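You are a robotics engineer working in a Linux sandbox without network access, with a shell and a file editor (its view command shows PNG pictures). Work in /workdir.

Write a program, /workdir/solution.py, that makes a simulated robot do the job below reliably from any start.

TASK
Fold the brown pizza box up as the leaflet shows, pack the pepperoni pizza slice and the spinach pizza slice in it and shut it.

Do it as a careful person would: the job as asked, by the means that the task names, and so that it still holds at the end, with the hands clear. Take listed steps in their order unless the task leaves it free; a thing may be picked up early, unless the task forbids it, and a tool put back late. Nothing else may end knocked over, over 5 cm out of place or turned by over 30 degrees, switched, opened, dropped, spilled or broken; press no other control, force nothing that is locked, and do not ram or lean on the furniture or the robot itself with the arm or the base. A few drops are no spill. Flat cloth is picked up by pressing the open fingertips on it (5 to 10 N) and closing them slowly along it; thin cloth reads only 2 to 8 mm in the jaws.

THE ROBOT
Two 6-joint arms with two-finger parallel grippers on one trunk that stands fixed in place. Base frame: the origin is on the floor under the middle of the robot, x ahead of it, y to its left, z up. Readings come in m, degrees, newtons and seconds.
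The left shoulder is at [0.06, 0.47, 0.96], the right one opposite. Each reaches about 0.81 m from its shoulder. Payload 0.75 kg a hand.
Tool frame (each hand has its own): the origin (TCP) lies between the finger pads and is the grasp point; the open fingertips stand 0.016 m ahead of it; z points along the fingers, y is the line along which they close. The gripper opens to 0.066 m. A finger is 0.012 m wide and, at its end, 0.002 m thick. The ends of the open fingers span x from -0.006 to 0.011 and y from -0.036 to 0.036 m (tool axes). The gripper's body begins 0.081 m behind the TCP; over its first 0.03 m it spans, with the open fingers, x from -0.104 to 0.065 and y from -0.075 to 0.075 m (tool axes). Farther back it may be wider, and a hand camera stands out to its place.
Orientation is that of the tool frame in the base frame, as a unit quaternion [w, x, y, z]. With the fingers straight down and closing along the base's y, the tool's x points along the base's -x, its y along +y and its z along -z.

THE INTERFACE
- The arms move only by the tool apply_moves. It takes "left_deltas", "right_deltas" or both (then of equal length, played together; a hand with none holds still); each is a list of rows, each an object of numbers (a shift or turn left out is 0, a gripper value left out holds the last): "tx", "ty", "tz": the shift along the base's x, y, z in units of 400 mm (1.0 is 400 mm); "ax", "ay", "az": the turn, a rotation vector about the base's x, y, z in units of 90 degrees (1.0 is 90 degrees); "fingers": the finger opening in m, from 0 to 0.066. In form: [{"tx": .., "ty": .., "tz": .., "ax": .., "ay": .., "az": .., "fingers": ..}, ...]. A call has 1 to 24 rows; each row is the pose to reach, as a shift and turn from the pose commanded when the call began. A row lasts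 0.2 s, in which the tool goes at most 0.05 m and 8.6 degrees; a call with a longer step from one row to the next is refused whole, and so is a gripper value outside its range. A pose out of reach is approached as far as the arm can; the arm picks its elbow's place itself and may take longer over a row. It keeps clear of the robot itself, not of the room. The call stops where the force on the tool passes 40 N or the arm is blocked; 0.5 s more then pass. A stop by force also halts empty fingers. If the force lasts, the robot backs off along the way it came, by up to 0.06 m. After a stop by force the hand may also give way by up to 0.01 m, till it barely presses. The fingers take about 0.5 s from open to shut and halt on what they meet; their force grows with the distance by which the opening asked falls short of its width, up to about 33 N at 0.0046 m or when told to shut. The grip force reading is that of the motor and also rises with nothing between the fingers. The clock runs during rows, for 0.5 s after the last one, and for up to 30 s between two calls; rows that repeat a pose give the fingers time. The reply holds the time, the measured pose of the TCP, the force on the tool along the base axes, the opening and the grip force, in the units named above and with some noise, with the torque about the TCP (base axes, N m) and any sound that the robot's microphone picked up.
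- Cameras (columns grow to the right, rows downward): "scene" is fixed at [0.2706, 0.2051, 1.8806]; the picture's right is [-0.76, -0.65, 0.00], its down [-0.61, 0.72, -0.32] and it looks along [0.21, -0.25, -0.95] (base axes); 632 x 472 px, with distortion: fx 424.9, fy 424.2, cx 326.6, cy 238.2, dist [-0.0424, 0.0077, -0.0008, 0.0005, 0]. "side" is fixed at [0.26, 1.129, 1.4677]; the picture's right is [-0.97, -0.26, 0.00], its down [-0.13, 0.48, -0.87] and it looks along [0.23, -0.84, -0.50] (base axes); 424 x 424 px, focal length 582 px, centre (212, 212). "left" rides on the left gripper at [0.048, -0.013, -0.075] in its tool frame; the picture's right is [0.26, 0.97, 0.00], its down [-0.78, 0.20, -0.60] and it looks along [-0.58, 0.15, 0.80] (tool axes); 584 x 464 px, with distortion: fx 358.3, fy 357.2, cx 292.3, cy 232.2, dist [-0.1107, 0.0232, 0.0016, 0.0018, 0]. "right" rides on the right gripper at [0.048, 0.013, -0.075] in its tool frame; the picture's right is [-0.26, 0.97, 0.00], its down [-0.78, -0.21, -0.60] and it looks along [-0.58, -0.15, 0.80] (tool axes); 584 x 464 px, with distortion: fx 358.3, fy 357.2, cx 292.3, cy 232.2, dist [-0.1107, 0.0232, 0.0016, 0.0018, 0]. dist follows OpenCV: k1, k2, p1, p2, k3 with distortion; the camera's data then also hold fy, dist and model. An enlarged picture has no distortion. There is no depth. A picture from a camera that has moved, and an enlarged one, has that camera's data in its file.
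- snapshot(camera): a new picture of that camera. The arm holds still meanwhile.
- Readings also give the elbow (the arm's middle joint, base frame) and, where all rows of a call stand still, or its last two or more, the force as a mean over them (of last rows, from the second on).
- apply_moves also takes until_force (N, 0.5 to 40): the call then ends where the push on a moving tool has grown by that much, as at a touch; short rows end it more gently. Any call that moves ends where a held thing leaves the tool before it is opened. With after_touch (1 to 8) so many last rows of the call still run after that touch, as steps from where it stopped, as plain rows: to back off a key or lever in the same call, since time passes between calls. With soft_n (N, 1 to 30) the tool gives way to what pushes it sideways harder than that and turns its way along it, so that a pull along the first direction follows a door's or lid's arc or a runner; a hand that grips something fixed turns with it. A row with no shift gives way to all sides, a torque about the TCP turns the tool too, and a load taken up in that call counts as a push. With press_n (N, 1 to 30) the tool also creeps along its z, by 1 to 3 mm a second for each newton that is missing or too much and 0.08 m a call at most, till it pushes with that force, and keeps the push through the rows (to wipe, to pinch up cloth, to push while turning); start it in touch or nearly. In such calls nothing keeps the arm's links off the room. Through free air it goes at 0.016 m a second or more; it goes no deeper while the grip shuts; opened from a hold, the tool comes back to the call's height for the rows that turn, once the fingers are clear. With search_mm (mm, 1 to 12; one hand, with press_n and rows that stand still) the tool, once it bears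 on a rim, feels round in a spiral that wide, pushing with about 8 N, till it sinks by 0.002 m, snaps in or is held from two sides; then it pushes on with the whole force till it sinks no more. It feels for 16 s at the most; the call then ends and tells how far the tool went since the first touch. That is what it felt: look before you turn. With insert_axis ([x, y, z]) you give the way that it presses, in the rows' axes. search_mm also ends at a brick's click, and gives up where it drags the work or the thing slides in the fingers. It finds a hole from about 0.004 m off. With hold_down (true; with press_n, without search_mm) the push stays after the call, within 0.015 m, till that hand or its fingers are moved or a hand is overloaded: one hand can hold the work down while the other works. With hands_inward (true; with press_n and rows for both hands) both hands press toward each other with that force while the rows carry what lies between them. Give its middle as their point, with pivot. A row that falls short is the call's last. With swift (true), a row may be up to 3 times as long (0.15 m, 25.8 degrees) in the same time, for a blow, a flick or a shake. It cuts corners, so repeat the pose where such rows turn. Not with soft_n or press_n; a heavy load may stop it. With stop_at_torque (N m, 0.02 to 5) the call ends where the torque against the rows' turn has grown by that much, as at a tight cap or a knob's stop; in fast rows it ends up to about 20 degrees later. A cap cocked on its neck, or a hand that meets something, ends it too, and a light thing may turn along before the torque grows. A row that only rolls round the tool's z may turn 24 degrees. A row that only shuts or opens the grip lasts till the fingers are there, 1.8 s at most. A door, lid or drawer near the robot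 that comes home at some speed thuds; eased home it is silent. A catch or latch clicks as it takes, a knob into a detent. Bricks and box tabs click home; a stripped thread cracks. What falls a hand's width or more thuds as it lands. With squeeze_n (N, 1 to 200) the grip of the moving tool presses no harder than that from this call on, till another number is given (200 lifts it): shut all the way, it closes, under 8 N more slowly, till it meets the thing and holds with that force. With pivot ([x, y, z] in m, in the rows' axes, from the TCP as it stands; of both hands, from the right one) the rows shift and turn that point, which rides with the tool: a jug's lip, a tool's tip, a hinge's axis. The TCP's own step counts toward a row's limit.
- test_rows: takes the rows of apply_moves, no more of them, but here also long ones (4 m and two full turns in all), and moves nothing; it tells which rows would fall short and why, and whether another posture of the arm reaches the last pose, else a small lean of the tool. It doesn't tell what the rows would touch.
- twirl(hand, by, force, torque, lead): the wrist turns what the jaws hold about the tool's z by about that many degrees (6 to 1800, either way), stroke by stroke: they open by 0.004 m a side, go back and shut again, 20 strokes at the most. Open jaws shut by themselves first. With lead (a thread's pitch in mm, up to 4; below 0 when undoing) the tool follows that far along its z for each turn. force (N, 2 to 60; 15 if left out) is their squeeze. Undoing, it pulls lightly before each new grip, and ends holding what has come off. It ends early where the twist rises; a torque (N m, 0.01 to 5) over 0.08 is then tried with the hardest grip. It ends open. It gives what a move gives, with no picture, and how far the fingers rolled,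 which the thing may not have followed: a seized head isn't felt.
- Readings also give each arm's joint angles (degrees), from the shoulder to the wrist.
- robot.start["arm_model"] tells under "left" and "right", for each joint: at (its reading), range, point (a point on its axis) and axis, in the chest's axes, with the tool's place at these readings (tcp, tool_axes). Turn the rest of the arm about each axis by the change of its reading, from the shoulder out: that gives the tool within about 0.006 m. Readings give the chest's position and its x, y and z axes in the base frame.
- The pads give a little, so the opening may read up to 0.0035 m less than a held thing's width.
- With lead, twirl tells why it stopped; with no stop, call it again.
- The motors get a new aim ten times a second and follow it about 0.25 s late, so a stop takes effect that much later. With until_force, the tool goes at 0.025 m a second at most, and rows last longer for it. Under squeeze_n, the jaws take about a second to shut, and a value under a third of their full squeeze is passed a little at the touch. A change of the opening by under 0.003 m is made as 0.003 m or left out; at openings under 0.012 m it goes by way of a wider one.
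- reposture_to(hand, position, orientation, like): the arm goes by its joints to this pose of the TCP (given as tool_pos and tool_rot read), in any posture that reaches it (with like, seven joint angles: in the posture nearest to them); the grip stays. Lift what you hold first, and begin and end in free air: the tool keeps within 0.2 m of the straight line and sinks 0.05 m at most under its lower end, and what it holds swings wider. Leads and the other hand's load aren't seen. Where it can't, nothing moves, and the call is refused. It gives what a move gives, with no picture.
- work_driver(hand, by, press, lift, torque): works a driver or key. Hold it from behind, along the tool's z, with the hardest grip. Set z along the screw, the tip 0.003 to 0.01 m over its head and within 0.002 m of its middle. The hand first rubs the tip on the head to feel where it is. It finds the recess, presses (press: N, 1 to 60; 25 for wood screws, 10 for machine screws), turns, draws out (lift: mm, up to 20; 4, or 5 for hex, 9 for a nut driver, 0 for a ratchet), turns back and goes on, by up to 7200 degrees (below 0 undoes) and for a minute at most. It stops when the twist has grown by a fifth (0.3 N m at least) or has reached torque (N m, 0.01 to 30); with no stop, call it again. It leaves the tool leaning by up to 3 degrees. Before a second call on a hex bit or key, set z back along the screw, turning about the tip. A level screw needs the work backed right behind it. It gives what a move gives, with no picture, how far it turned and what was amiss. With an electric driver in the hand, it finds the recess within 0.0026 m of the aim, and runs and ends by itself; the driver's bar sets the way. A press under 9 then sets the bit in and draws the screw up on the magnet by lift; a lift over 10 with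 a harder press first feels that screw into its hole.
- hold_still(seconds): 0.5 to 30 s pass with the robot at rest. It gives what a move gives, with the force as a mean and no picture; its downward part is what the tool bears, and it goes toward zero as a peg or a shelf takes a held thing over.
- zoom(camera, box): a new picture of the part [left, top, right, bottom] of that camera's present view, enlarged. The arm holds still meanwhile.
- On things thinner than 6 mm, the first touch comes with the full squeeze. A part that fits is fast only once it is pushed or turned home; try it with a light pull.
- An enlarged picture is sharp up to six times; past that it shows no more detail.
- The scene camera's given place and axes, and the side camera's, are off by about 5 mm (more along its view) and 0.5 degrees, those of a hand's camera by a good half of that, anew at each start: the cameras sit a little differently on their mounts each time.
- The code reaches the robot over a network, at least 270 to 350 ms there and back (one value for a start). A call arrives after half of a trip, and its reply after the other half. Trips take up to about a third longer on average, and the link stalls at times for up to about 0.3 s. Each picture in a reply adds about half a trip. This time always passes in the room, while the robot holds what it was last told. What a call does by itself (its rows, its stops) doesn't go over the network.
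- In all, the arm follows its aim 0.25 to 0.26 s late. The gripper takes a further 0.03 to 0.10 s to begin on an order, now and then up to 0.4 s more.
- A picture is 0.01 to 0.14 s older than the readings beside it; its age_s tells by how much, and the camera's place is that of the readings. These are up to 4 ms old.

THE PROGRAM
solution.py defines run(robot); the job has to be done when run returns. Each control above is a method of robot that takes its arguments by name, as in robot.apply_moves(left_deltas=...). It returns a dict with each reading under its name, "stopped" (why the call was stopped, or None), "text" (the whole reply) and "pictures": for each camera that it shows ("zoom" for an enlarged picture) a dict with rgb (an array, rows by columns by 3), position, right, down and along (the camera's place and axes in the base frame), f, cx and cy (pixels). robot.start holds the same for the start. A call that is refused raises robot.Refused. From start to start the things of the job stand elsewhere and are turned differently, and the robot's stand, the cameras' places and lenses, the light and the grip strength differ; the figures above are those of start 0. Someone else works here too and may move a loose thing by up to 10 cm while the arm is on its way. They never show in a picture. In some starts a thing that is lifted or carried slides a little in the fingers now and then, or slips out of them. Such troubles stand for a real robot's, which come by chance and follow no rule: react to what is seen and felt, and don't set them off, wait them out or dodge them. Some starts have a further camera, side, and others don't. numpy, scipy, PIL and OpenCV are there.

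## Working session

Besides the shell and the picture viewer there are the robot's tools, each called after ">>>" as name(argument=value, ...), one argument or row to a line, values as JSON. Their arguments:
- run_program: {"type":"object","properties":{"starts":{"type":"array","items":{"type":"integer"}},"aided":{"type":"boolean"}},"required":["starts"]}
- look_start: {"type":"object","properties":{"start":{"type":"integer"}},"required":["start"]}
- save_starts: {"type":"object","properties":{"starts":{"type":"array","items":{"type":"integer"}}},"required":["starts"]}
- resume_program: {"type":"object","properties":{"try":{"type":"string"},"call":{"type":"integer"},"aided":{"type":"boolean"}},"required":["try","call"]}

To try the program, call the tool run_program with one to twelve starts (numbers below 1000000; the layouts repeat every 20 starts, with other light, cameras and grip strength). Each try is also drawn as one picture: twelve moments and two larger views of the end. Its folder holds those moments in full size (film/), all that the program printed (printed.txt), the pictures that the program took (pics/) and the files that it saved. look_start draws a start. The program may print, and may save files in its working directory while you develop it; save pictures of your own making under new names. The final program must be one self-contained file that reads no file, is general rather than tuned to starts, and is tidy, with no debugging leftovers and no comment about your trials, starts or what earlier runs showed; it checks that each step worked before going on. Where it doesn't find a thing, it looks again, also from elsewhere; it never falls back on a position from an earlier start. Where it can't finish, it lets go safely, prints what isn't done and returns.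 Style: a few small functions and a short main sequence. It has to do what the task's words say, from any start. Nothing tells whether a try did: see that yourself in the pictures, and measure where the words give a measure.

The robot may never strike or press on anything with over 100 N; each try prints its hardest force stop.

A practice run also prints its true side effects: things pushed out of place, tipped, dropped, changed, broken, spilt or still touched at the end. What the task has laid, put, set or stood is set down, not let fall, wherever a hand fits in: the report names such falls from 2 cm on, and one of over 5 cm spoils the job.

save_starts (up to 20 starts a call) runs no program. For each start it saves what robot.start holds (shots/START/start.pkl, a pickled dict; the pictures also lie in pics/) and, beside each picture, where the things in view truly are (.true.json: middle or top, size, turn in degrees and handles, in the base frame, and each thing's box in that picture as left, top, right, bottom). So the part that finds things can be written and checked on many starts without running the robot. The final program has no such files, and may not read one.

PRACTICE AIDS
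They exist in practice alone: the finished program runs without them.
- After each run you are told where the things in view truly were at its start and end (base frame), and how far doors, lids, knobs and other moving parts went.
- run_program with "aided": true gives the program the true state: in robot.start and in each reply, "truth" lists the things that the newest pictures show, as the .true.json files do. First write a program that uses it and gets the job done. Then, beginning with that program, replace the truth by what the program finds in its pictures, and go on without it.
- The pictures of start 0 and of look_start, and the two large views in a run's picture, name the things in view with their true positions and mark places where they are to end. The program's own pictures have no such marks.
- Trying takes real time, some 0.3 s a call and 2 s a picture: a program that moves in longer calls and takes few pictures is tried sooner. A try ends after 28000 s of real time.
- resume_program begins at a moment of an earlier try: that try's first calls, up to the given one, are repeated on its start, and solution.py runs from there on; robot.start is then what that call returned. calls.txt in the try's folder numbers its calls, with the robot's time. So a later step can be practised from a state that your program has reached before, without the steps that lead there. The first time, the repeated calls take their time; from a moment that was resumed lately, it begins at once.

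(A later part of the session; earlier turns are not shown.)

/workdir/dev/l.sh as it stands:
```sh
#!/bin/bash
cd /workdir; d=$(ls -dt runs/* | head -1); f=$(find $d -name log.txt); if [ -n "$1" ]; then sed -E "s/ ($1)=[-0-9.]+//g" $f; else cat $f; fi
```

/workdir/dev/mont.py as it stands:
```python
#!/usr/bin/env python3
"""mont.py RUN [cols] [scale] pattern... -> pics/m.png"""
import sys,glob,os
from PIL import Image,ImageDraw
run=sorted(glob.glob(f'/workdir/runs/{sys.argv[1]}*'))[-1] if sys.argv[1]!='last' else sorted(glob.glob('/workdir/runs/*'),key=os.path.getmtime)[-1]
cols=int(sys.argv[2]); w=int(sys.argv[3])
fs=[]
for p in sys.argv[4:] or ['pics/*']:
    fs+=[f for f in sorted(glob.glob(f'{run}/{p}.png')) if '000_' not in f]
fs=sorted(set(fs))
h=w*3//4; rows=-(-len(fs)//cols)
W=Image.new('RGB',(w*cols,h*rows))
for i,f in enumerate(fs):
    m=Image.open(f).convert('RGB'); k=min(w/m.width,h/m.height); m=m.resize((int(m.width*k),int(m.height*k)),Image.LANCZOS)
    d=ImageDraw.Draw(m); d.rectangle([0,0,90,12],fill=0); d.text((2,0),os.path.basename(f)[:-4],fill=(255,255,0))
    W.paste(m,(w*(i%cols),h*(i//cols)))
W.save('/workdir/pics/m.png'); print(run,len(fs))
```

```bash
cd /workdir; cat src/b_box.py src/f_shut.py
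```

```text
# ---------------------------------------------------------------- the things

def mirrored(half):
    return half + [(-x, y) for x, y in half[::-1]]


def blank_panels():
    """The blank in mm, from the middle of its base, y toward the front wall: parent, hinge (point, axis), outline."""
    panels = {
        'base': (None, None, mirrored([(91.5, -96.7), (91.5, 96.5)])),
        'front wall': ('base', (0, 96.5, 1, 0), mirrored([(92.9, 96.5), (92.9, 144.6)])),
        'wall top': ('front wall', (0, 144.6, 1, 0), mirrored([(88.5, 144.6), (88.5, 151.4)])),
        'inner wall': ('wall top', (0, 151.4, 1, 0), mirrored([(88.5, 151.4), (85.1, 196.7)])),
        'back wall': ('base', (0, -96.7, -1, 0), mirrored([(91.5, -144.8), (91.5, -96.7)])),
        'lid': ('back wall', (0, -144.8, -1, 0), mirrored([(87.3, -327.5), (87.3, -144.8)])),
        'flap': ('lid', (0, -327.5, -1, 0), mirrored([(69.8, -367.3), (81.6, -327.5)])),
    }
    for side, k in SIDES.items():
        for name, parent, (x, y, ax, ay), corners in (
                ('side', 'base', (91.5, 0, 0, -1), [(91.5, -93.4), (139.6, -93.4), (139.6, 93.4), (91.5, 93.4)]),
                ('front ear', f'{side} side', (0, 93.4, 1, 0),
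                 [(95.1, 93.4), (137.4, 93.4), (137.4, 132.6), (127.4, 152.3), (95.1, 152.3)]),
                ('back ear', f'{side} side', (0, -93.4, -1, 0),
                 [(95.1, -148.7), (127.2, -148.7), (137.3, -129.3), (137.3, -93.4), (95.1, -93.4)]),
                ('wing', 'lid', (87.3, 0, 0, -1),
                 [(87.3, -321.7), (126.6, -305.7), (126.6, -195.5), (119, -180), (110.7, -167), (96.7, -154.4), (87.3, -151.5)]),
                ('tab', 'inner wall', (0, 0, 0, 0), [(67.7, 196.7), (65.3, 199.7), (35, 199.7), (32.7, 196.7)])):
            panels[f'{side} {name}'] = parent, (k * x, y, ax, k * ay), [(k * u, v) for u, v in corners]
    return panels


PANELS = blank_panels()
CARD = 3                           # mm
SLABS = {name: vec(*[(x, y, z) for z in (CARD / 2, -CARD / 2) for x, y in panel[2]]) / 1000 for name, panel in PANELS.items()}
SLICE = vec(.1, .052, .022)
CHEESE = vec(*[(x, y, 0) for x, y in mirrored([(45.5, -21.5), (45.5, 21.5)])]) / 1000
BOARD = TABLE + .012


@dataclass(frozen=True)
class Thing:
    """Something that lies level: its middle and how it is turned."""
    x: float
    y: float
    yaw: float
    z: float = TABLE
    folds: dict = field(default_factory=dict)

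    def at(self, x, y, yaw):
        return replace(self, x=x, y=y, yaw=yaw)

    def bent(self, folds):
        return replace(self, folds=self.folds | folds)

    def angle(self, panel):
        return self.folds.get(panel, 0.)

    def point(self, x=0., y=0., z=0.):
        """The place of a point that is given in mm in the thing's own axes."""
        return vec(self.x, self.y, self.z) + turn_z(self.yaw) @ vec(x, y, z) / 1000

    def off(self, other):
        """How far, at most, its main part lies from that of another."""
        return np.hypot(self.x - other.x, self.y - other.y) + .1 * np.radians(abs(self.yaw - other.yaw))


class Slice(Thing):
    def solids(self):
        return [self.point(z=SLICE[2] * 1000) + CHEESE @ turn_z(self.yaw).T]

    @staticmethod
    def tint(r, g, b):
        """Higher on the cheese than on the rim of sauce round it."""
        return np.clip(np.log(g / r), -1.1, -.3)


class Box(Thing):
    def place(self, panel):
        """The turn and the shift that take a panel from its place in the flat blank to where it is."""
        parent, hinge, _ = PANELS[panel]
        if parent is None:
            return turn_z(self.yaw), self.point(z=CARD / 2)
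        R, t = self.place(parent)
        Q, pivot = turn(vec(*hinge[2:], 0) * self.angle(panel)), vec(*hinge[:2], 0) / 1000
        return R @ Q, t + R @ (pivot - Q @ pivot)

    def on(self, panel, x, y, z=0.):
        """The place of a point of a panel, given in mm as in the flat blank."""
        R, t = self.place(panel)
        return t + R @ vec(x, y, z) / 1000

    def hold(self, panel, angle, xy, along, flip):
        """Fingers on the two faces of a panel that is folded this far; their tips are at xy and point along."""
        box = self.bent({panel: angle})
        R = box.place(panel)[0]
        return tips_at(box.on(panel, *xy), frame(R @ vec(*along, 0), flip * R[:, 2]))

    def facing(self, bearing, steep, roll=0):
        return slanted(self.yaw + bearing, steep, roll)

    def swung(self, total):
        """The box with its lid brought round this far from lying flat; the back wall takes its share."""
        wall = min(89., .68 * total)
        return self.bent({'back wall': wall, 'lid': total - wall})

    def solids(self):
        return [t + SLABS[panel] @ R.T for panel in PANELS for R, t in [self.place(panel)]]

    @staticmethod
    def tint(r, g, b):
        """Higher on brown card than on the table and the floor."""
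        return np.log(r * r / (g * b))


# ---------------------------------------------------------------- packing and shutting

def pack(job, piece, X):
    """Lays a slice lengthwise in the box, X mm from its middle."""
    def way(steep, flip):
        def astride(point, bearing):
            R = slanted(bearing, steep, 90 - 90 * flip)
            return tips_at(point - R[:, 2] * .005 / R[2, 2], R)
        take, put = astride(piece.point(z=10), piece.yaw), astride(job.box.point(X, -5, 14), job.box.yaw - 90)
        return [take.away(.06).but(fingers=OPEN)], [take], [take.away(.09), put.away(.1)], [put]

    hand = job.right
    above, take, carry, put = hand.begin([way(steep, flip) for steep in (75, 62, 50) for flip in FLIPS])
    hand.move(above)
    hand.move(take, step=.015)
    hand.grip(0, squeeze=4, wait=1.6)
    hand.move(carry[0], step=.015)
    hand.move(carry[1])
    hand.move(put, step=.012)
    hand.grip(.062)
    hand.lift()


def at_lid(box, total, point, pitch, lean, roll):
    """A point of the swung lid (mm: across, from its hinge, inward), and tool axes that are turned from its normal."""
    box, (X, along, depth) = box.swung(total), point
    return box.on('lid', X, -144.8 - along, depth), box.place('lid')[0] @ turn([-pitch, 0, 0]) @ turn([0, lean, 0]) @ turn_z(roll)


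def far_way(box, flip):
    """Shut fingers swing the lid over, go round its far wing and press that in by its free edge."""
    def pose(total, X, depth):
        pitch, lean = np.clip(total - 40, 15, np.interp(total, (120, 157), (30, 45))) + 90 - total, np.interp(total, (60, 120), (0, 22))
        return tips_at(*at_lid(box, total, (X, 138, depth), pitch, lean, 90 - 90 * flip), 0.)

    rest = box.angle('back wall') + box.angle('lid')
    under = pose(rest, -60, -25)
    return ([under.away(back=.06), under] + [pose(total, -60, -4) for total in np.linspace(rest, 120, 7)],
            [pose(120, X, depth) for X, depth in ((-60, -15), (-118, -5), (-116, 25), (-112, 49))],
            [pose(total, -89, 49) for total in LOWERING], [pose(LOWERING[-1], -104, 45)])


def near_way(box, flip):
    """One finger holds the lid down all along, while the other presses in the near wing and then the flap."""
    def pose(total, X, along, depth=-4, pitch=52, roll=58, opening=OPEN):
        lean = -min(15, (90 - roll) / 2)
        return tips_at(*at_lid(box, total, (X, along, depth), pitch, lean, -roll - 90 * flip), opening, -flip)

    low, beside = LOWERING[-1], pose(120, 122, 105, -16)
    return ([beside.but(p=beside.p + turn_z(box.yaw) @ vec(0, .08, 0)), beside, pose(120, 78, 105, -16), pose(120, 78, 105)],
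            [pose(total, 51, 105) for total in LOWERING], [pose(low, 51, 105, roll=35)],
            [pose(low, 62, 168, -6, roll=35), pose(low, 62, 168, -6, 37, 90), pose(low, 15, 168, -6, 37, 90)],
            [pose(total, 15, along, -4, 37, 90, .042) for total, along in ((low, 168), (low, 154), (low, 141), (163, 141), (169, 141), (173, 141))] +
            [pose(174, 15, 143, -3, 20, 90, .045), pose(177, 15, 150, -2, 5, 90, .055), pose(180, 15, 150, 0, 0, 90, .055)])


LOWERING = 120, 128, 136, 144, 151, 157


def tuck_wings(job, far, near):
    """Clasps the lid by its wings, as hard as it takes to fold them in, and lowers it so that they go inside the side walls."""
    left, right, across = job.left, job.right, turn_z(job.box.yaw)[:, 0]

    def clasp(stages, force):
        downs = [2 * job.box.swung(total).place('lid')[0][:, 2] for total in LOWERING]
        job.body.move({left: [far[i].but(push=force * across) for i in stages],
                       right: [near[i].but(push=downs[i] - force * across) for i in stages]}, step=.005, wait=.4)
        mark(job, f'clasp {stages} {force}')
        return (right.pose.p - right.aim.p - left.pose.p + left.aim.p) @ across

    for force in (3, 4.5, 6, 7.5, 9):
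        if clasp([0], force) < .004:
            break
    for i in range(1, len(LOWERING)):
        clasp([i], force)


def shut(job):
    """Swings the lid over, tucks the wings and the flap in, and presses it home."""
    box, left, right = job.box, job.left, job.right
    hold_ridge(job)
    swing, round_wing, far, off_far = left.begin([far_way(box, flip) for flip in FLIPS])
    left.move(swing, step=.02, wait=.4); mark(job, 'swung')
    right.move([right.aim.away(), right.aim.away(.02, .06).but(fingers=0), right.aim.away(.02, .12).but(fingers=0)])
    astride, near, off_near, round_flap, home = right.begin([near_way(box, flip) for flip in FLIPS])
    right.move(astride, step=.015)
    left.move(round_wing, step=.015); mark(job, 'beside')
    tuck_wings(job, far, near)
    job.body.move({left: off_far, right: off_near}, step=.004, degrees=3); mark(job, 'unclasped')
    left.release(0)
    [brace] = left.begin([[[tips_at(box.point(15, Y, z), box.facing(90, 50, roll), .06) for Y, z in ((-135, 90), (-125, 41), (-98, 41))]]
                          for roll in (0, 180)])
    left.move(brace, step=.015); mark(job, 'braced')
    for pose in round_flap:
        right.move(pose, step=.01, degrees=4); mark(job, 'round')
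    for pose in home:
        job.body.follow({left: brace[-1:], right: [pose]}, 10); mark(job, f'{left.aim.push.round(1)} {right.aim.push.round(1)}')
    right.lift()
    left.release(.06)
    job.box = box.swung(179)
```

```bash
cd /workdir; cat src/e_fold.py src/d_job.py dev/dbg2.py
```

```text
# ---------------------------------------------------------------- holding and moving the card

def press(job, hand, point, bearing, steep, rolls, opening, force):
    """Holds the card down with the fingertips."""
    downs = [tips_at(job.box.point(*point), job.box.facing(bearing, steep, roll), opening) for roll in rolls]
    above, [down] = hand.begin([[[down.away(.07), down.away(.015)], [down]] for down in downs])
    hand.move(above)
    hand.move([down, down.but(push=-force * UP)], step=.008)


def hold_ridge(job):
    press(job, job.right, (-15, 93, 51), -90, 60, [180], .06, 12)


def take(hand, ways, squeeze, aside=0):
    """Takes card between the fingers at the start of one of the ways, and gives that way."""
    def reach(grip):
        down = Pose(grip.p + aside, grip.R, .056)
        return [down.away(back=.06), down, grip]

    (near, *down), *way = hand.begin([[reach(way[0][0]), *way] for way in ways])
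    hand.move(near)
    hand.move(down, step=.02)
    hand.pinch(squeeze)
    return way


def drag(job, to):
    """Slides the flat blank with the fingertips."""
    box, hand, push = job.box, job.left, -7 * UP

    def way(steep, roll):
        down, *on = [tips_at(place.point(0, 0, CARD), place.facing(-60, steep, roll), .06) for place in (box, box.at(box.x, to.y, box.yaw), to)]
        return [down.away(.07), down.away(.015)], [down, down.but(push=push)], [pose.but(push=push) for pose in on]

    above, down, along = hand.begin([way(steep, roll) for steep in (90, 80) for roll in (0, 180)])
    hand.move(above)
    hand.move(down, step=.008)
    hand.move(along, step=.012, degrees=3, wait=.4)
    hand.lift()
    job.box = to


def slide(job, hand, wall, xy, along, places):
    """Slides the box through some places by a wall that stands up."""
    stops = [(job.box, job.box.angle(wall))] + [(place, 92) for place in places]
    [path] = take(hand, [[[place.hold(wall, angle, xy, along, flip) for place, angle in stops]] for flip in FLIPS], 24)
    hand.move(path, step=.02, degrees=5, wait=.2)
    hand.release(.04)
    job.box = places[-1]


def turning(job, to):
    """The blank's places on its way round; its middle keeps near the table's edge, and so off the other things."""
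    start, end = job.box.point(0, -85), to.point(0, -85)
    for share in np.linspace(0, 1, 15):
        yaw, middle = job.box.yaw + share * (to.yaw - job.box.yaw), start + share * (end - start)
        middle[0] += (job.edge + .03 - middle[0]) * min(1, 4 * share, 4 - 4 * share)
        yield job.box.at(*(middle + turn_z(yaw) @ vec(0, .085, 0))[:2], yaw)


# ---------------------------------------------------------------- folding

SCOOP = [(0, 75, -70, 9, 66), (0, 75, -20, 9, 66), (0, 72, 4, 9, 66), (0, 65, 15, 9, 66), (0, 57, 24, 9, 66)]


def scoop(box, panel, edge, along, flip, stages):
    """The lower finger past a panel's edge; a stage is the fold, the fingers' slant, and their depth, gap and opening in mm."""
    return [tips_at(box.bent({panel: angle}).on(panel, *edge) + R @ vec(0, -flip * gap, depth) / 1000, R, opening / 1000, -flip)
            for angle, steep, depth, gap, opening in stages for R in [box.hold(panel, steep, edge, along, flip).R]]


def fold_side(job, side, Y):
    """Scoops up a side that overhangs the table, then takes it higher up and bends it well over, so that it stays up."""
    box, hand, k, panel = job.box, job.left, SIDES[side], f'{side} side'

    def way(flip, slant):
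        under = scoop(box, panel, (k * 139.6, Y), (-k, 0), flip, SCOOP + [(0, 45, 42, 8, 66)] + [
            (angle, 45, 42, 2, opening) for angle, opening in ((0, 46), (8, 36), (16, 26), (26, 15))])
        deep = [box.hold(panel, angle, (k * 97.5, Y), (-k, 0), flip).but(fingers=0) for angle in (*range(45, 116, 10), 90, 65)]
        high = [box.hold(panel, angle, (k * 116, Y), (-k, k * slant), flip) for angle in (65, 80, 95, 115, 135, 148)]
        return under[:2], under[2:6], under[6:] + deep[:1], deep, high, high[:0:-1]

    above, under, closing, deep, over, back = hand.begin([way(flip, slant) for flip in FLIPS for slant in (0, .3)])
    hand.move(above)
    hand.move(under, step=.012)
    hand.move(closing, step=.004, squeeze=24)
    hand.pinch(24); mark(job, 'scooped')
    hand.move(deep, degrees=5)
    hand.grip(.016, wait=.4)
    hand.move(over[0], step=.01, wait=.2)
    hand.pinch(200)
    hand.move(over, degrees=5, wait=SET); mark(job, 'bent')
    hand.move(back, degrees=5)
    hand.release(.04)
    job.box = box.bent({panel: 82})


def fold_ear(job, side, end):
    """Twists an ear well in, so that it springs back to square."""
    k, j, panel = SIDES[side], 1 if end == 'front' else -1, f'{side} {end} ear'
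    box = job.box.bent({f'{side} side': 88})

    def way(flip):
        over = [box.hold(panel, angle, (k * 118, j * 130), (-k, 0), flip) for angle in np.linspace(box.angle(panel), 168, 16)]
        return over, over[:7:-1]

    over, back = take(job.left, [way(flip) for flip in FLIPS], 24, aside=turn_z(box.yaw) @ vec(k * .011, 0, 0))
    job.left.move(over, degrees=7.5, wait=SET); mark(job, 'bent')
    job.left.move(back)
    job.left.release(.02)
    job.box = job.box.bent({panel: 92})


def crease_front(job):
    """Scoops up the front wall by the overhanging corner, and creases the wall top over its edge."""
    box, hand = job.box, job.right

    def way(flip):
        def under(X, *stages):
            return scoop(box, 'front wall', (X, 197), (0, -1), flip, stages)

        def corner(wall, top, opening=.013):
            R = box.hold('front wall', wall + 10 + .95 * top, (0, 0), (0, -1), flip).R
            return tips_at(box.bent({'front wall': wall}).on('front wall', 10, 139, CARD / 2), R, opening, flip)

        rising = under(55, *[(angle, 55, depth, 2, 66) for angle, depth in ((0, 30), (10, 34), (20, 40), (32, 44))]) + \
            under(30, (45, 60, 46, 2, 66)) + under(10, (60, 72, 50, 2, 66)) + [corner(78, 0, .02), corner(89, 0)]
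        return (under(55, *SCOOP[:2]), under(55, *SCOOP[2:], (0, 55, 30, 8, 66)), rising, [corner(55, 0), corner(28, 10)],
                [corner(*stage) for stage in ((22, 30), (20, 50), (18, 72), (16, 92))], [corner(30, 70), corner(46, 48)])

    above, under, rising, lowering, creasing, back = hand.begin([way(flip) for flip in FLIPS])
    hand.move(above)
    hand.move(under, step=.012)
    hand.move(rising, step=.008, degrees=5, wait=SET); mark(job, 'risen')
    hand.move(lowering, step=.01, degrees=5)
    job.body.follow({hand: creasing}, 10)
    hand.move(hand.aim, wait=SET); mark(job, 'creased')
    hand.move(back, degrees=5)
    hand.release(.02)
    job.box = box.bent({'front wall': 44, 'wall top': 40})


def roll_front(job):
    """Rolls the inner wall over the ears and down into the box with one finger, while the other backs the front wall."""
    box, hand = job.box, job.right

    def way(flip):
        def on_inner(wall, top, inner, steep, clear, off=CARD / 2):
            now, R = box.bent({'front wall': wall, 'wall top': top, 'inner wall': inner}), box.facing(-90, steep, -90 * flip)
            tip = now.on('inner wall', -5, 186, -off)
            opening = (now.on('wall top', -5, 144.6) - tip) @ R[:, 1] * flip + (CARD / 2 + clear) / 1000
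            return tips_at(tip - UP * np.interp(inner, (40, 80), (0, .005)), R, np.clip(opening, 0, OPEN), -flip)

        first = on_inner(42, 42, 2, 65, 70, 15)
        return [first.away(.07), first], [on_inner(54, 48, 4, 65, 70), on_inner(70, 54, 6, 65, 70)], [on_inner(*stage) for stage in (
            (82, 58, 9, 66, 60), (89, 60, 12, 68, 40), (89, 70, 14, 70, 30), (89, 80, 15, 72, 25), (89, 85, 20, 75, 20),
            (89, 85, 30, 78, 15), (89, 87, 38, 80, 10), (89, 88, 48, 82, 6), (89, 89, 58, 85, 3), (89, 90, 68, 88, 1),
            (89, 90, 78, 90, 0), (90, 90, 88, 90, 0))]

    behind, rising, rolling = hand.begin([way(flip) for flip in FLIPS])
    hand.move(behind)
    hand.move(rising, step=.005)
    job.body.follow({hand: rolling}, 14); mark(job, 'rolled')
    hand.grip(0, squeeze=30); mark(job, 'pinched')
    for force in (17, 24):
        hand.move(hand.aim.but(push=-force * UP), wait=.8); mark(job, force)
    hand.move(hand.aim.away().but(fingers=.03), wait=.6)
    hand.release(.05)
    job.box = box.bent({'front wall': 90, 'wall top': 87, 'inner wall': 93, 'left side': 89, 'right side': 89})


def lock_front(job):
    """Presses the ridge of the front wall down, so that the tabs click into their slots."""
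    press(job, job.right, (-10, 93, 53), -90, 90, (0, 180), .05, 8)
    job.right.move(job.right.aim.but(push=-24 * UP), wait=1.2); mark(job, 'pressed')
    job.right.lift()


def raise_back(job):
    """Swings the back wall up, and the lid a little over, with a finger under the wing that overhangs the table."""
    box, hand = job.box, job.left

    def way(flip):
        def under(total):
            steep = np.clip(total + 8, 55, 78)
            R, depth = box.facing(90, steep, -90 * flip), .03 * (total < steep)
            now = box.bent({'back wall': min(total, 89), 'lid': max(total - 89, 0)})
            return tips_at(now.on('lid', 109, -312 if depth else -283, -CARD / 2) + depth * R[:, 2], R, OPEN, flip)

        beside = under(0).but(p=under(0).p + turn_z(box.yaw) @ vec(0, -.015, -.003))
        return ([beside.away(back=.09), beside], [under(total) for total in range(0, 136, 15)],
                [under(total) for total in (115, 95, 75, 60)] + [under(60).away(back=.09)])

    beside, rising, back = hand.begin([way(flip) for flip in FLIPS])
    hand.move(beside, step=.02)
    hand.move(rising, step=.018, wait=SET); mark(job, 'up')
    hand.move(back, step=.025)
    job.box = box.bent({'back wall': 41, 'lid': 19})


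def crease(job, panel, xy, directions, over, lift=0):
    """Takes a wing or the flap of the raised lid by its faces and bends it in; the lid may be lifted meanwhile."""
    box = job.box

    def way(along, flip):
        def grip(angle, share):
            now = box.bent({'back wall': box.angle('back wall') + lift * share, 'lid': box.angle('lid') + lift * share / 3})
            return now.hold(panel, angle, xy, along, flip)

        return ([grip(box.angle(panel), 0)] + [grip(share * over, min(1, 2 * share)) for share in np.linspace(.1, 1, 10)],
                [grip(over * (1 - .4 * share), 1 - share) for share in (.33, .67, 1)])

    bending, back = take(job.left, [way(along, flip) for along in directions for flip in FLIPS], 200)
    job.left.move(bending, step=.02, wait=SET); mark(job, 'bent')
    job.left.move(back, step=.02)
    job.left.release(.02)
    job.box = box.bent({panel: .56 * over})


class Job:
    def __init__(self, robot):
        self.body = Body(robot)
        self.left, self.right = self.body.hands

# ================= debug layer
import json, pickle, builtins, base64, zlib, time
np.set_printoptions(precision=3, suppress=True, linewidth=200)
_log = open('log.txt', 'w'); _n = [0]; _last = {}
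def print(*a): builtins.print(*a, file=_log, flush=True)
def _key(n): return {'lid flap': 'flap'}.get(n, n).replace('lid wing', 'wing')
def truth(r): return {_key(t['name'].replace('brown pizza box ', '')): t for t in r.get('truth', [])}
def angles(r): return {n: t['now'] for n, t in truth(r).items() if 'now' in t}
def short(f): return ' '.join(f"{''.join(w[0] for w in n.split())}={v:.0f}" for n, v in sorted(f.items()) if abs(v) > 2)
_ask = Body.ask
def ask(self, control, **k):
    _n[0] += 1; r = _ask(self, control, **k)
    if 'left_tool_pos' in r: _last.update(r)
    _last['reply'] = r
    if r.get('stopped'): print('STOP', _n[0], r['stopped'])
    if 'heard' in r['text']: print('HEARD', _n[0], re.findall('heard:.*', r['text']))
    return r
Body.ask = ask
def dzoom(job, cam, p, size):
    pics = job.body.robot.start['pictures'] | _cams; cam = cam if cam in pics else 'scene'; pic = pics[cam]
    d = vec(*p) - pic['position']; z = d @ pic['along']
    u = pic['cx'] + pic['f'] * (d @ pic['right']) / z; v = pic['cy'] + pic['f'] * (d @ pic['down']) / z
    H, W = (424, 424) if cam == 'side' else (472, 632); w = min(pic['f'] * size / z / 2, W / 2); h = w * H / W
    u = np.clip(u, w, W - w); v = np.clip(v, h, H - h)
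    return job.body.ask('zoom', camera=cam, box=[int(u - w), int(v - h), int(u + w), int(v + h)])
_cams = {}; _shown = {}
def mark(job, tag, *cams, at=(0, 0, 70), size=.4):
    r = dzoom(job, 'side', job.box.point(*at), size); t = truth(r); b = t.get('brown pizza box'); f = angles(r)
    new = {n: v for n, v in f.items() if abs(v - _shown.get(n, 0)) > 1.5}; _shown.update(new)
    hs = ' '.join(f"{h.name[0]}{((h.pose.p - h.aim.p) * 1000).round().astype(int)}F{vec(*_last.get(h.name + '_wrist_force', [0])).round().astype(int)}w{h.width * 1000:.0f}" for h in job.body.hands if abs(h.aim.p[1]) < .55)
    print(f'[{_n[0]}] {tag}:', short({n: v + 1e-9 for n, v in new.items()}), b and (b['centre'][:2], round(b['yaw'] % 360 - 360 * (b['yaw'] % 360 > 200) - 180), b['tilt']), hs)
    if globals().get('JOINTLOG'): h = job.left; print('   q', h.q.round(1), 'sent-q', (h.solve(Pose(*h.true(h.q)[:2]), h.q) * 0 + (_ik(h, h.sent) - h.q)).round(2), 'meas-q', (h.joints - h.q).round(2), h.drift.round(1))
    for c in cams: job.body.ask('snapshot', camera=c) if c != 'scene' else dzoom(job, 'scene', job.box.point(*at), size)
    return t
def true_look(job):
    r = dzoom(job, 'scene', job.box.point(0, -60, 20), .8); t = truth(r); b = t.get('brown pizza box')
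    if b: job.box = job.box.at(*b['centre'][:2], job.box.yaw + (b['yaw'] - job.box.yaw) % 360 - 180)
    return t
def save(job, name):
    robot, job.body.robot = job.body.robot, None
    def plain(o):
        if isinstance(o, (Job, Body, Hand, Pose, Thing, View)) or type(o).__name__ == 'Eyes':
            if id(o) not in seen: seen[id(o)] = None; seen[id(o)] = type(o).__name__, {k: plain(v) for k, v in o.__dict__.items() if not (isinstance(o, View) and k in ('rgb', 'green', 'robot'))}
            return {'ref': id(o)}
        if isinstance(o, (list, tuple)): return type(o)(plain(v) for v in o)
        if isinstance(o, dict): return {k: plain(v) for k, v in o.items()}
        return o
    seen = {}; root = plain(job); job.body.robot = robot
    cams = {n: {k: v for k, v in p.items() if k != 'rgb'} for n, p in (robot.start['pictures'] | _cams).items()}
    pickle.dump((root, seen, cams), open(f'{name}.pkl', 'wb')); print('SAVED', name, 'at call', _n[0])
def restore(robot, blob):
    root, seen, cams = pickle.loads(zlib.decompress(base64.b64decode(blob))); _cams.update(cams)
    objs = {i: object.__new__(globals()[c]) for i, (c, _) in seen.items()}
    def real(o):
        if isinstance(o, dict): return objs[o['ref']] if list(o) == ['ref'] else {k: real(v) for k, v in o.items()}
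        return type(o)(real(v) for v in o) if isinstance(o, (list, tuple)) else o
    for i, (_, d) in seen.items(): objs[i].__dict__.update(real(d))
    job = real(root); job.body.robot = robot
    return job
def _ik(h, pose):
    f, h.flaws = h.flaws, np.zeros(17); q = h.solve(pose, h.q); h.flaws = f; return h.q * np.nan if q is None else q
```

```bash
cd /workdir; cat src/c_sight.py
```

```text
# ---------------------------------------------------------------- seeing

class View:
    """A picture without distortion, with the place of its camera."""

    def __init__(self, picture):
        self.R = Rotation.from_matrix(np.c_[picture['right'], picture['down'], picture['along']]).as_matrix()
        self.p = vec(*picture['position'])
        self.K = vec([picture['f'], 0, picture['cx'] - .5], [0, picture.get('fy', picture['f']), picture['cy'] - .5], [0, 0, 1])
        rgb = np.ascontiguousarray(picture['rgb'])
        if picture.get('dist') is not None:
            rgb = cv2.undistort(rgb, self.K, vec(*picture['dist']))
        self.rgb = np.moveaxis(gaussian_filter(rgb + 8., (.7, .7, 0)), 2, 0)
        r, g, b = self.rgb
        self.green = np.log(g * g / (r * b))
        black = (self.rgb.max(0) < .4 * np.percentile(r, 90)) & (self.green < .17) & (r < 1.25 * b)
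        self.robot = cv2.morphologyEx(black.astype('u1'), cv2.MORPH_OPEN, np.ones((5, 5)))

    def project(self, points):
        ahead = (points - self.p) @ self.R
        return ahead[..., :2] / np.maximum(ahead[..., 2:], .001) * np.diag(self.K)[:2] + self.K[:2, 2]

    def scale(self, points):
        """Pixels to a millimetre."""
        return self.K[0, 0] / 1000 / np.linalg.norm(points - self.p, axis=-1)

    def ground(self, pixel, height):
        ray = self.R @ np.linalg.solve(self.K, np.r_[pixel, 1])
        return self.p + ray * (height - self.p[2]) / ray[2]


def sample(image, pixels, outside=0.):
    return map_coordinates(image, [pixels[..., 1], pixels[..., 0]], output=float, order=1, cval=outside)


def outline(view, thing, gap=.004):
    """Points on a thing's silhouette, as weights on its corners, and the way out of it in the picture."""
    solids = thing.solids()
    corners, ends = np.vstack(solids), np.cumsum([len(solid) for solid in solids])
    pixels, mask, weights, normals = view.project(corners), np.zeros_like(view.robot), [], []
    for own in np.split(np.arange(len(corners)), ends[:-1]):
        hull = own[cv2.convexHull(pixels[own].astype('f4'), returnPoints=False)[:, 0]]
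        cv2.fillConvexPoly(mask, np.round(pixels[hull] * 16).astype('i4'), 1, shift=4)
        for a, b in zip(hull, np.roll(hull, -1)):
            n = int(np.linalg.norm(corners[b] - corners[a]) / gap)
            share, along = (np.arange(n) + .5) / max(n, 1), pixels[b] - pixels[a]
            weights.append(np.zeros((n, len(corners))))
            weights[-1][:, a], weights[-1][:, b] = 1 - share, share
            normals += [vec(along[1], -along[0]) / np.linalg.norm(along)] * n
    weights, normals = np.vstack(weights), vec(*normals)
    points = weights @ corners
    beyond = view.project(points) + normals * (1.5 + vec([0], [2], [4]) * view.scale(points))[..., None]
    free = (sample(mask, beyond, 1).max(0) < .5) & ((points - view.p) @ view.R[:, 2] > .05)
    return weights[free], normals[free]


def edges(view, thing, reach):
    """Seeks the thing's edges within some mm of its outline: weights, normals, pixels and the share that was found."""
    weights, normals = outline(view, thing)
    points = weights @ np.vstack(thing.solids())
    offsets = np.linspace(-1, 1, 41)
    ways = normals * (reach * view.scale(points) + 1)[:, None]
    lines = view.project(points)[:, None] + offsets[:, None] * ways[:, None]
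    tint, half = thing.tint(*view.rgb), 1.5 * normals[:, None]
    fall = sample(tint, lines - half) - sample(tint, lines + half)
    hidden = np.maximum(sample(view.robot, lines - 2 * half, 1), sample(view.robot, lines + 2 * half, 1)) > 0
    peak = (fall >= np.roll(fall, 1, 1)) & (fall >= np.roll(fall, -1, 1)) & (abs(offsets) < 1) & ~hidden
    score = np.minimum(fall, .4 + fall / 4) * peak * (1 - offsets ** 2 / 2)
    found, seen = score.max(1) > .07, ~hidden[:, 20]
    pixels = lines[np.arange(len(lines)), score.argmax(1)]
    return weights[found], normals[found], pixels[found], (found & seen).sum() / (seen.sum() + 5)


def misses(view, solids, found):
    """By how many mm the edges that were found lie off those of the solids."""
    weights, normals, pixels, _ = found
    points = weights @ np.vstack(solids)
    return ((view.project(points) - pixels) * normals).sum(1) / view.scale(points)


def search(view, thing, reach, turns):
    """Shifts the thing by up to reach, and turns it, to where its outline fits the picture best."""
    middle = np.vstack(thing.solids()).mean(0)
    cell = max(1., (3 if isinstance(thing, Box) else 1) * view.scale(middle))
    n = int(reach * 1000 * view.scale(middle) / cell)
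    shrink = lambda image: cv2.resize(image, None, fx=1 / cell, fy=1 / cell, interpolation=cv2.INTER_AREA)
    slope = np.dstack(np.gradient(gaussian_filter(shrink(thing.tint(*view.rgb)), 1))[::-1])
    slope *= (cv2.dilate(shrink(view.robot), np.ones((3, 3))) == 0)[..., None] / (.05 + np.linalg.norm(slope, axis=2, keepdims=True))
    slope, best = np.pad(slope, ((n + 2, n + 2), (n + 2, n + 2), (0, 0))), (-np.inf, thing)
    for angle in turns:
        x, y, _ = middle + turn_z(angle) @ (thing.point() - middle)
        turned = thing.at(x, y, thing.yaw + angle)
        weights, normals = outline(view, turned, .008)
        cells = (view.project(weights @ np.vstack(turned.solids())) / cell).astype(int) + 1
        fit = np.zeros((2 * n + 1, 2 * n + 1))
        for (u, v), normal in zip(cells + 1, normals):
            fit -= slope[v:v + 2 * n + 1, u:u + 2 * n + 1] @ normal
        if fit.max() > best[0]:
            shift = (vec(*np.unravel_index(fit.argmax(), fit.shape))[::-1] - n) * cell
            dx, dy, _ = view.ground(view.project(middle) + shift, middle[2]) - middle
            best = fit.max(), turned.at(x + dx, y + dy, turned.yaw)
    return best[1]


def refine(view, thing, folds=(), reaches=(8, 5, 3, 2)):
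    """Fits the thing's place, and these folds, to the edges; also gives the share of its outline that fits."""
    def varied(v):
        moved = thing.at(thing.x + v[0] / 1000, thing.y + v[1] / 1000, thing.yaw + v[2])
        return moved.bent({panel: thing.angle(panel) + change for panel, change in zip(folds, v[3:])})

    v = np.zeros(3 + len(folds))
    for reach in reaches:
        found = edges(view, varied(v), reach)
        v = least_squares(lambda v: np.r_[misses(view, varied(v).solids(), found), v / 20], v, loss='cauchy', f_scale=reach / 4).x
    return varied(v), found[3]


def place_camera(arm, view):
    """Puts a hand's picture where the arm's flaws, as far as they are known, say that it was taken."""
    joints, offset, axes = view.mount
    p, R, _ = arm.true(joints)
    view.p, view.R = p + R @ (offset + arm.flaws[11:14] / 1000), R @ turn(arm.flaws[14:]) @ axes


def fit_flaws(arm, sights, reach):
    """Fits the arm's flaws to its pictures of the box; each sight is a picture, the box, and the box as it shows."""
    matches = [(view, box.solids(), edges(view, shown, reach)) for view, box, shown in sights]

    def errors(flaws):
        arm.flaws = flaws
        for view, _, _ in matches:
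            place_camera(arm, view)
        miss = np.concatenate([misses(*match) for match in matches]) / (reach / 4)
        return np.r_[np.arcsinh(miss) / 3, flaws / FLAWS]

    errors(least_squares(errors, arm.flaws, x_scale=FLAWS).x)
    return [found[3] for _, _, found in matches]


def fit_scene_camera(view, box):
    """The shift and the turn about the box that bring the scene camera to the right height and slant."""
    p, R, pivot, v = view.p, view.R, box.point(), np.zeros(6)

    def errors(v):
        Q = turn(v[3:])
        view.p, view.R = pivot + Q @ (p - pivot) + v[:3] / 1000, Q @ R
        return np.r_[np.arcsinh(misses(view, box.solids(), found) / (reach / 4)) / 3, v / [5, 5, 10, .5, .5, .5]]

    for reach in (6, 3, 2):
        found = edges(view, box, reach)
        v = least_squares(errors, v).x
        errors(v)
    return view.p, view.R @ R.T
```

>>> resume_program(
  try="059_start12",
  call=368,
  aided=true,
)

```text
start 12: the program ran to its end; ended at 796 s after 93 calls; force stops 0; side effects: none; picture: runs/060_start12/film.png
truly, at the start (base frame, m): brown pizza box middle [0.466, 0.235, 0.741], turned -179.0 degrees; pepperoni pizza slice middle [0.537, -0.281, 0.763], turned -80.0 degrees; brown pizza box inside top [0.466, 0.233, 0.743], turned -179.0 degrees; spinach pizza slice middle [0.672, -0.264, 0.763], turned -87.0 degrees; brown pizza box right back ear middle [0.354, 0.111, 0.741], turned to 0.0 degrees (shut 90.0, open 0.0); brown pizza box right side middle [0.35, 0.232, 0.741], turned to 0.0 degrees (shut 90.0, open 0.0); brown pizza box back wall middle [0.469, 0.114, 0.741], turned to -0.0 degrees (shut 90.0, open 0.0); brown pizza box right lid wing middle [0.366, -0.008, 0.741], turned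 to 0.0 degrees (shut 90.0, open 0.0); brown pizza box lid middle [0.472, -0.002, 0.741], turned to 0.0 degrees (shut 90.0, open 0.0); brown pizza box right front ear middle [0.347, 0.354, 0.741], turned to -0.0 degrees (shut 90.0, open 0.0); brown pizza box left back ear middle [0.584, 0.117, 0.741], turned to 0.0 degrees (shut 90.0, open 0.0); brown pizza box front wall middle [0.463, 0.355, 0.741], turned to -0.0 degrees (shut 90.0, open 0.0); brown pizza box left side middle [0.582, 0.237, 0.741], turned to 0.0 degrees (shut 90.0, open 0.0); brown pizza box wall top middle [0.462, 0.383, 0.741], turned to -0.0 degrees (shut 90.0, open 0.0); brown pizza box left lid wing middle [0.578, -0.002, 0.741], turned to 0.0 degrees (shut 90.0, open 0.0); brown pizza box lid flap middle [0.475, -0.113, 0.741], turned to 0.0 degrees (shut 90.0, open 0.0)
truly, at the end (base frame, m): brown pizza box middle [0.53, -0.101, 0.741], turned 29.0 degrees; pepperoni pizza slice middle [0.485, -0.114, 0.754], turned 28.0 degrees; brown pizza box inside top [0.529, -0.099, 0.743], turned 29.0 degrees; spinach pizza slice middle [0.557, -0.071, 0.754], turned 29.0 degrees
truly, parts that move: brown pizza box right back ear turns from 90 (shut) to 0 (open) degrees: 0 at the start, 0 to 106.5 on the way, 92.4 at the end; brown pizza box right side turns from 90 (shut) to 0 (open) degrees: 0 at the start, 0 to 91.3 on the way, 89 at the end; brown pizza box back wall turns from 90 (shut) to 0 (open) degrees: -0 at the start, -0.3 to 90.5 on the way, 22.1 at the end; brown pizza box right lid wing turns from 90 (shut) to 0 (open) degrees: 0 at the start, 0 to 101.9 on the way, 59 at the end; brown pizza box lid turns from 90 (shut) to 0 (open) degrees: 0 at the start, 0 to 124.3 on the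 way, 76.8 at the end; brown pizza box right front ear turns from 90 (shut) to 0 (open) degrees: -0 at the start, -0 to -0 on the way, -0 at the end; brown pizza box left back ear turns from 90 (shut) to 0 (open) degrees: 0 at the start, 0 to 90 on the way, 87.3 at the end; brown pizza box front wall turns from 90 (shut) to 0 (open) degrees: -0 at the start, -0 to 89.8 on the way, 89.4 at the end
```

```bash
cd /workdir; dev/l.sh; python3 dev/mont.py last 6 280 'pics/*zoom'
```

```text
[8] swung: bw=84 f=67 fw=89 iw=93 lbe=89 ls=89 lw=64 l=34 rbe=93 rs=89 rw=64 wt=86 ([0.418, 0.025], -163, 0) l[1 2 0]F[-10   5   0]w0 r[0 0 0]F[-3 -3 22]w60
[13] beside:  ([0.418, 0.024], -163, 0) l[-1  0  0]F[-13   7   3]w0 r[-1  1  0]F[ 6 16 -1]w66
[15] clasp [0] 3: bw=78 lw=72 rw=95 ([0.424, 0.02], -161, 0) l[3 2 2]F[21 -6 -5]w0 r[-8  5  1]F[-11 -14   1]w66
[17] clasp [0] 4.5:  ([0.424, 0.019], -161, 0) l[2 2 2]F[18 -4 -6]w0 r[-8  5  1]F[-12 -13   2]w66
[19] clasp [0] 6: lw=75 ([0.424, 0.019], -162, 0) l[2 2 3]F[20 -4 -5]w0 r[-7  5  1]F[-12  -9   2]w66
[21] clasp [0] 7.5: lw=84 rw=97 ([0.423, 0.017], -162, 1) l[-1  1  4]F[13 -1 -4]w0 r[-5  6  1]F[-13 -11  -1]w66
[23] clasp [1] 7.5: bw=82 lw=91 l=37 ([0.418, 0.013], -163, 0) l[-4 -4  5]F[-6  7  5]w0 r[-1  5  4]F[ 0 15  0]w66
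[25] clasp [2] 7.5: lw=94 l=45 rw=99 ([0.418, 0.013], -163, 0) l[-4 -5  5]F[-6  8  6]w0 r[1 5 5]F[ 0 13 -1]w66
[27] clasp [3] 7.5: l=55 ([0.418, 0.013], -163, 0) l[-4 -4  6]F[-6  9  7]w0 r[1 5 7]F[ 0 11 -1]w66
[29] clasp [4] 7.5: lw=96 l=60 rbe=100 ([0.418, 0.013], -162, 0) l[-4 -4  7]F[-6  8  7]w0 r[ 4  5 10]F[ 0  9 -1]w66
[31] clasp [5] 7.5: bw=84 l=65 rbe=96 rs=91 ([0.417, 0.013], -162, 0) l[-5 -4  5]F[-7  9  7]w0 r[10  3  8]F[-5  0  9]w66
[33] unclasped: bw=90 l=56 rbe=93 rw=89 ([0.407, 0.006], -179, 0) l[ 0  0 -1]F[-20  10   4]w0 r[ 3  5 13]F[6 8 1]w66
[39] braced:  ([0.406, 0.005], -180, 0) l[1 0 0]F[-5  6  4]w60 r[ 1  4 13]F[3 4 1]w66
[41] round: lw=86 l=50 rs=89 rw=86 ([0.415, -0.061], -179, 0) l[1 0 0]F[-5  5  3]w60 r[-2  2  2]F[ 6  9 -5]w66
[43] round: bw=81 f=65 lw=65 l=47 rw=64 ([0.446, -0.055], -156, 0) l[ 2 -1  0]F[-3  4  3]w60 r[2 5 8]F[-5 -4  5]w66
[45] round: bw=75 l=53 ([0.484, -0.04], -153, 0) l[ 2 -1  0]F[-3  4  2]w60 r[-6  8  8]F[-12  -7   5]w66
[49] [-4.7  5.1  3.9] [ 0.8 -3.8 -4.1]: bw=23 f=92 lbe=88 l=87 ([0.522, -0.097], -150, 0) l[ 2 -1  1]F[ 4 -2  0]w60 r[ 0  0 -2]F[-4  1  4]w43
STOP 51 stopped in row 1 (right hand): the held thing left the tool; the commanded pose is now the measured one
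[54] [-5.5  6.4  5.5] [ 0.3 -1.4 -3. ]: f=83 l=84 ([0.528, -0.096], -151, 0) l[ 0 -1 -1]F[ 3 -4 -4]w60 r[ 7 -4  0]F[9 7 3]w41
[58] [-5.5  6.6  5.2] [-0.   1.2 -7.4]: bw=16 f=88 l=87 ([0.529, -0.095], -151, 0) l[ 1 -1  1]F[ 3 -2 -4]w60 r[ 4 -1  2]F[-6 -6  3]w41
[62] [-5.6  6.8  4.7] [ 1.   3.2 -9.4]: f=89 l=107 ([0.528, -0.095], -151, 2) l[0 0 1]F[ 1 -1 -4]w60 r[ 1 -2  3]F[2 0 1]w41
[66] [-5.5  6.6  3.7] [ 1.   4.2 -9. ]: f=85 l=118 ([0.521, -0.083], -152, 0) l[0 0 1]F[ 2 -1 -4]w60 r[ 6 -3  7]F[ -6 -10  10]w41
[70] [-4.8  5.7  2.1] [ 0.6  3.5 -9.4]: lw=62 l=124 rw=62 ([0.515, -0.076], -154, 0) l[ 1 -1  1]F[ 2 -1  0]w60 r[ 7  0 11]F[-2 -7 15]w42
[74] [-5.2  6.   1.1] [  0.5  -0.5 -10. ]: f=78 lw=59 l=116 rw=59 ([0.514, -0.075], -154, 0) l[1 1 0]F[0 2 0]w60 r[-1 14 18]F[ 3  8 18]w48
[78] [-4.8  4.9  0.1] [ 1.3 -2.3 -9.7]: f=75 l=112 ([0.515, -0.078], -154, 0) l[-1  0  0]F[1 0 0]w60 r[-6 22 24]F[ 2 11 20]w59
[82] [-4.1  4.5 -0.4] [ 2.5 -0.4 -9.7]:  ([0.515, -0.078], -154, 0) l[-1  0  0]F[-1  0  0]w60 r[-7 24 35]F[-14  -6  27]w59
STOP 83 stopped in row 8 (right hand): the held thing left the tool; the commanded pose is now the measured one
[92] end:  ([0.53, -0.101], -151, 0) 
/workdir/runs/060_start12 29
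```

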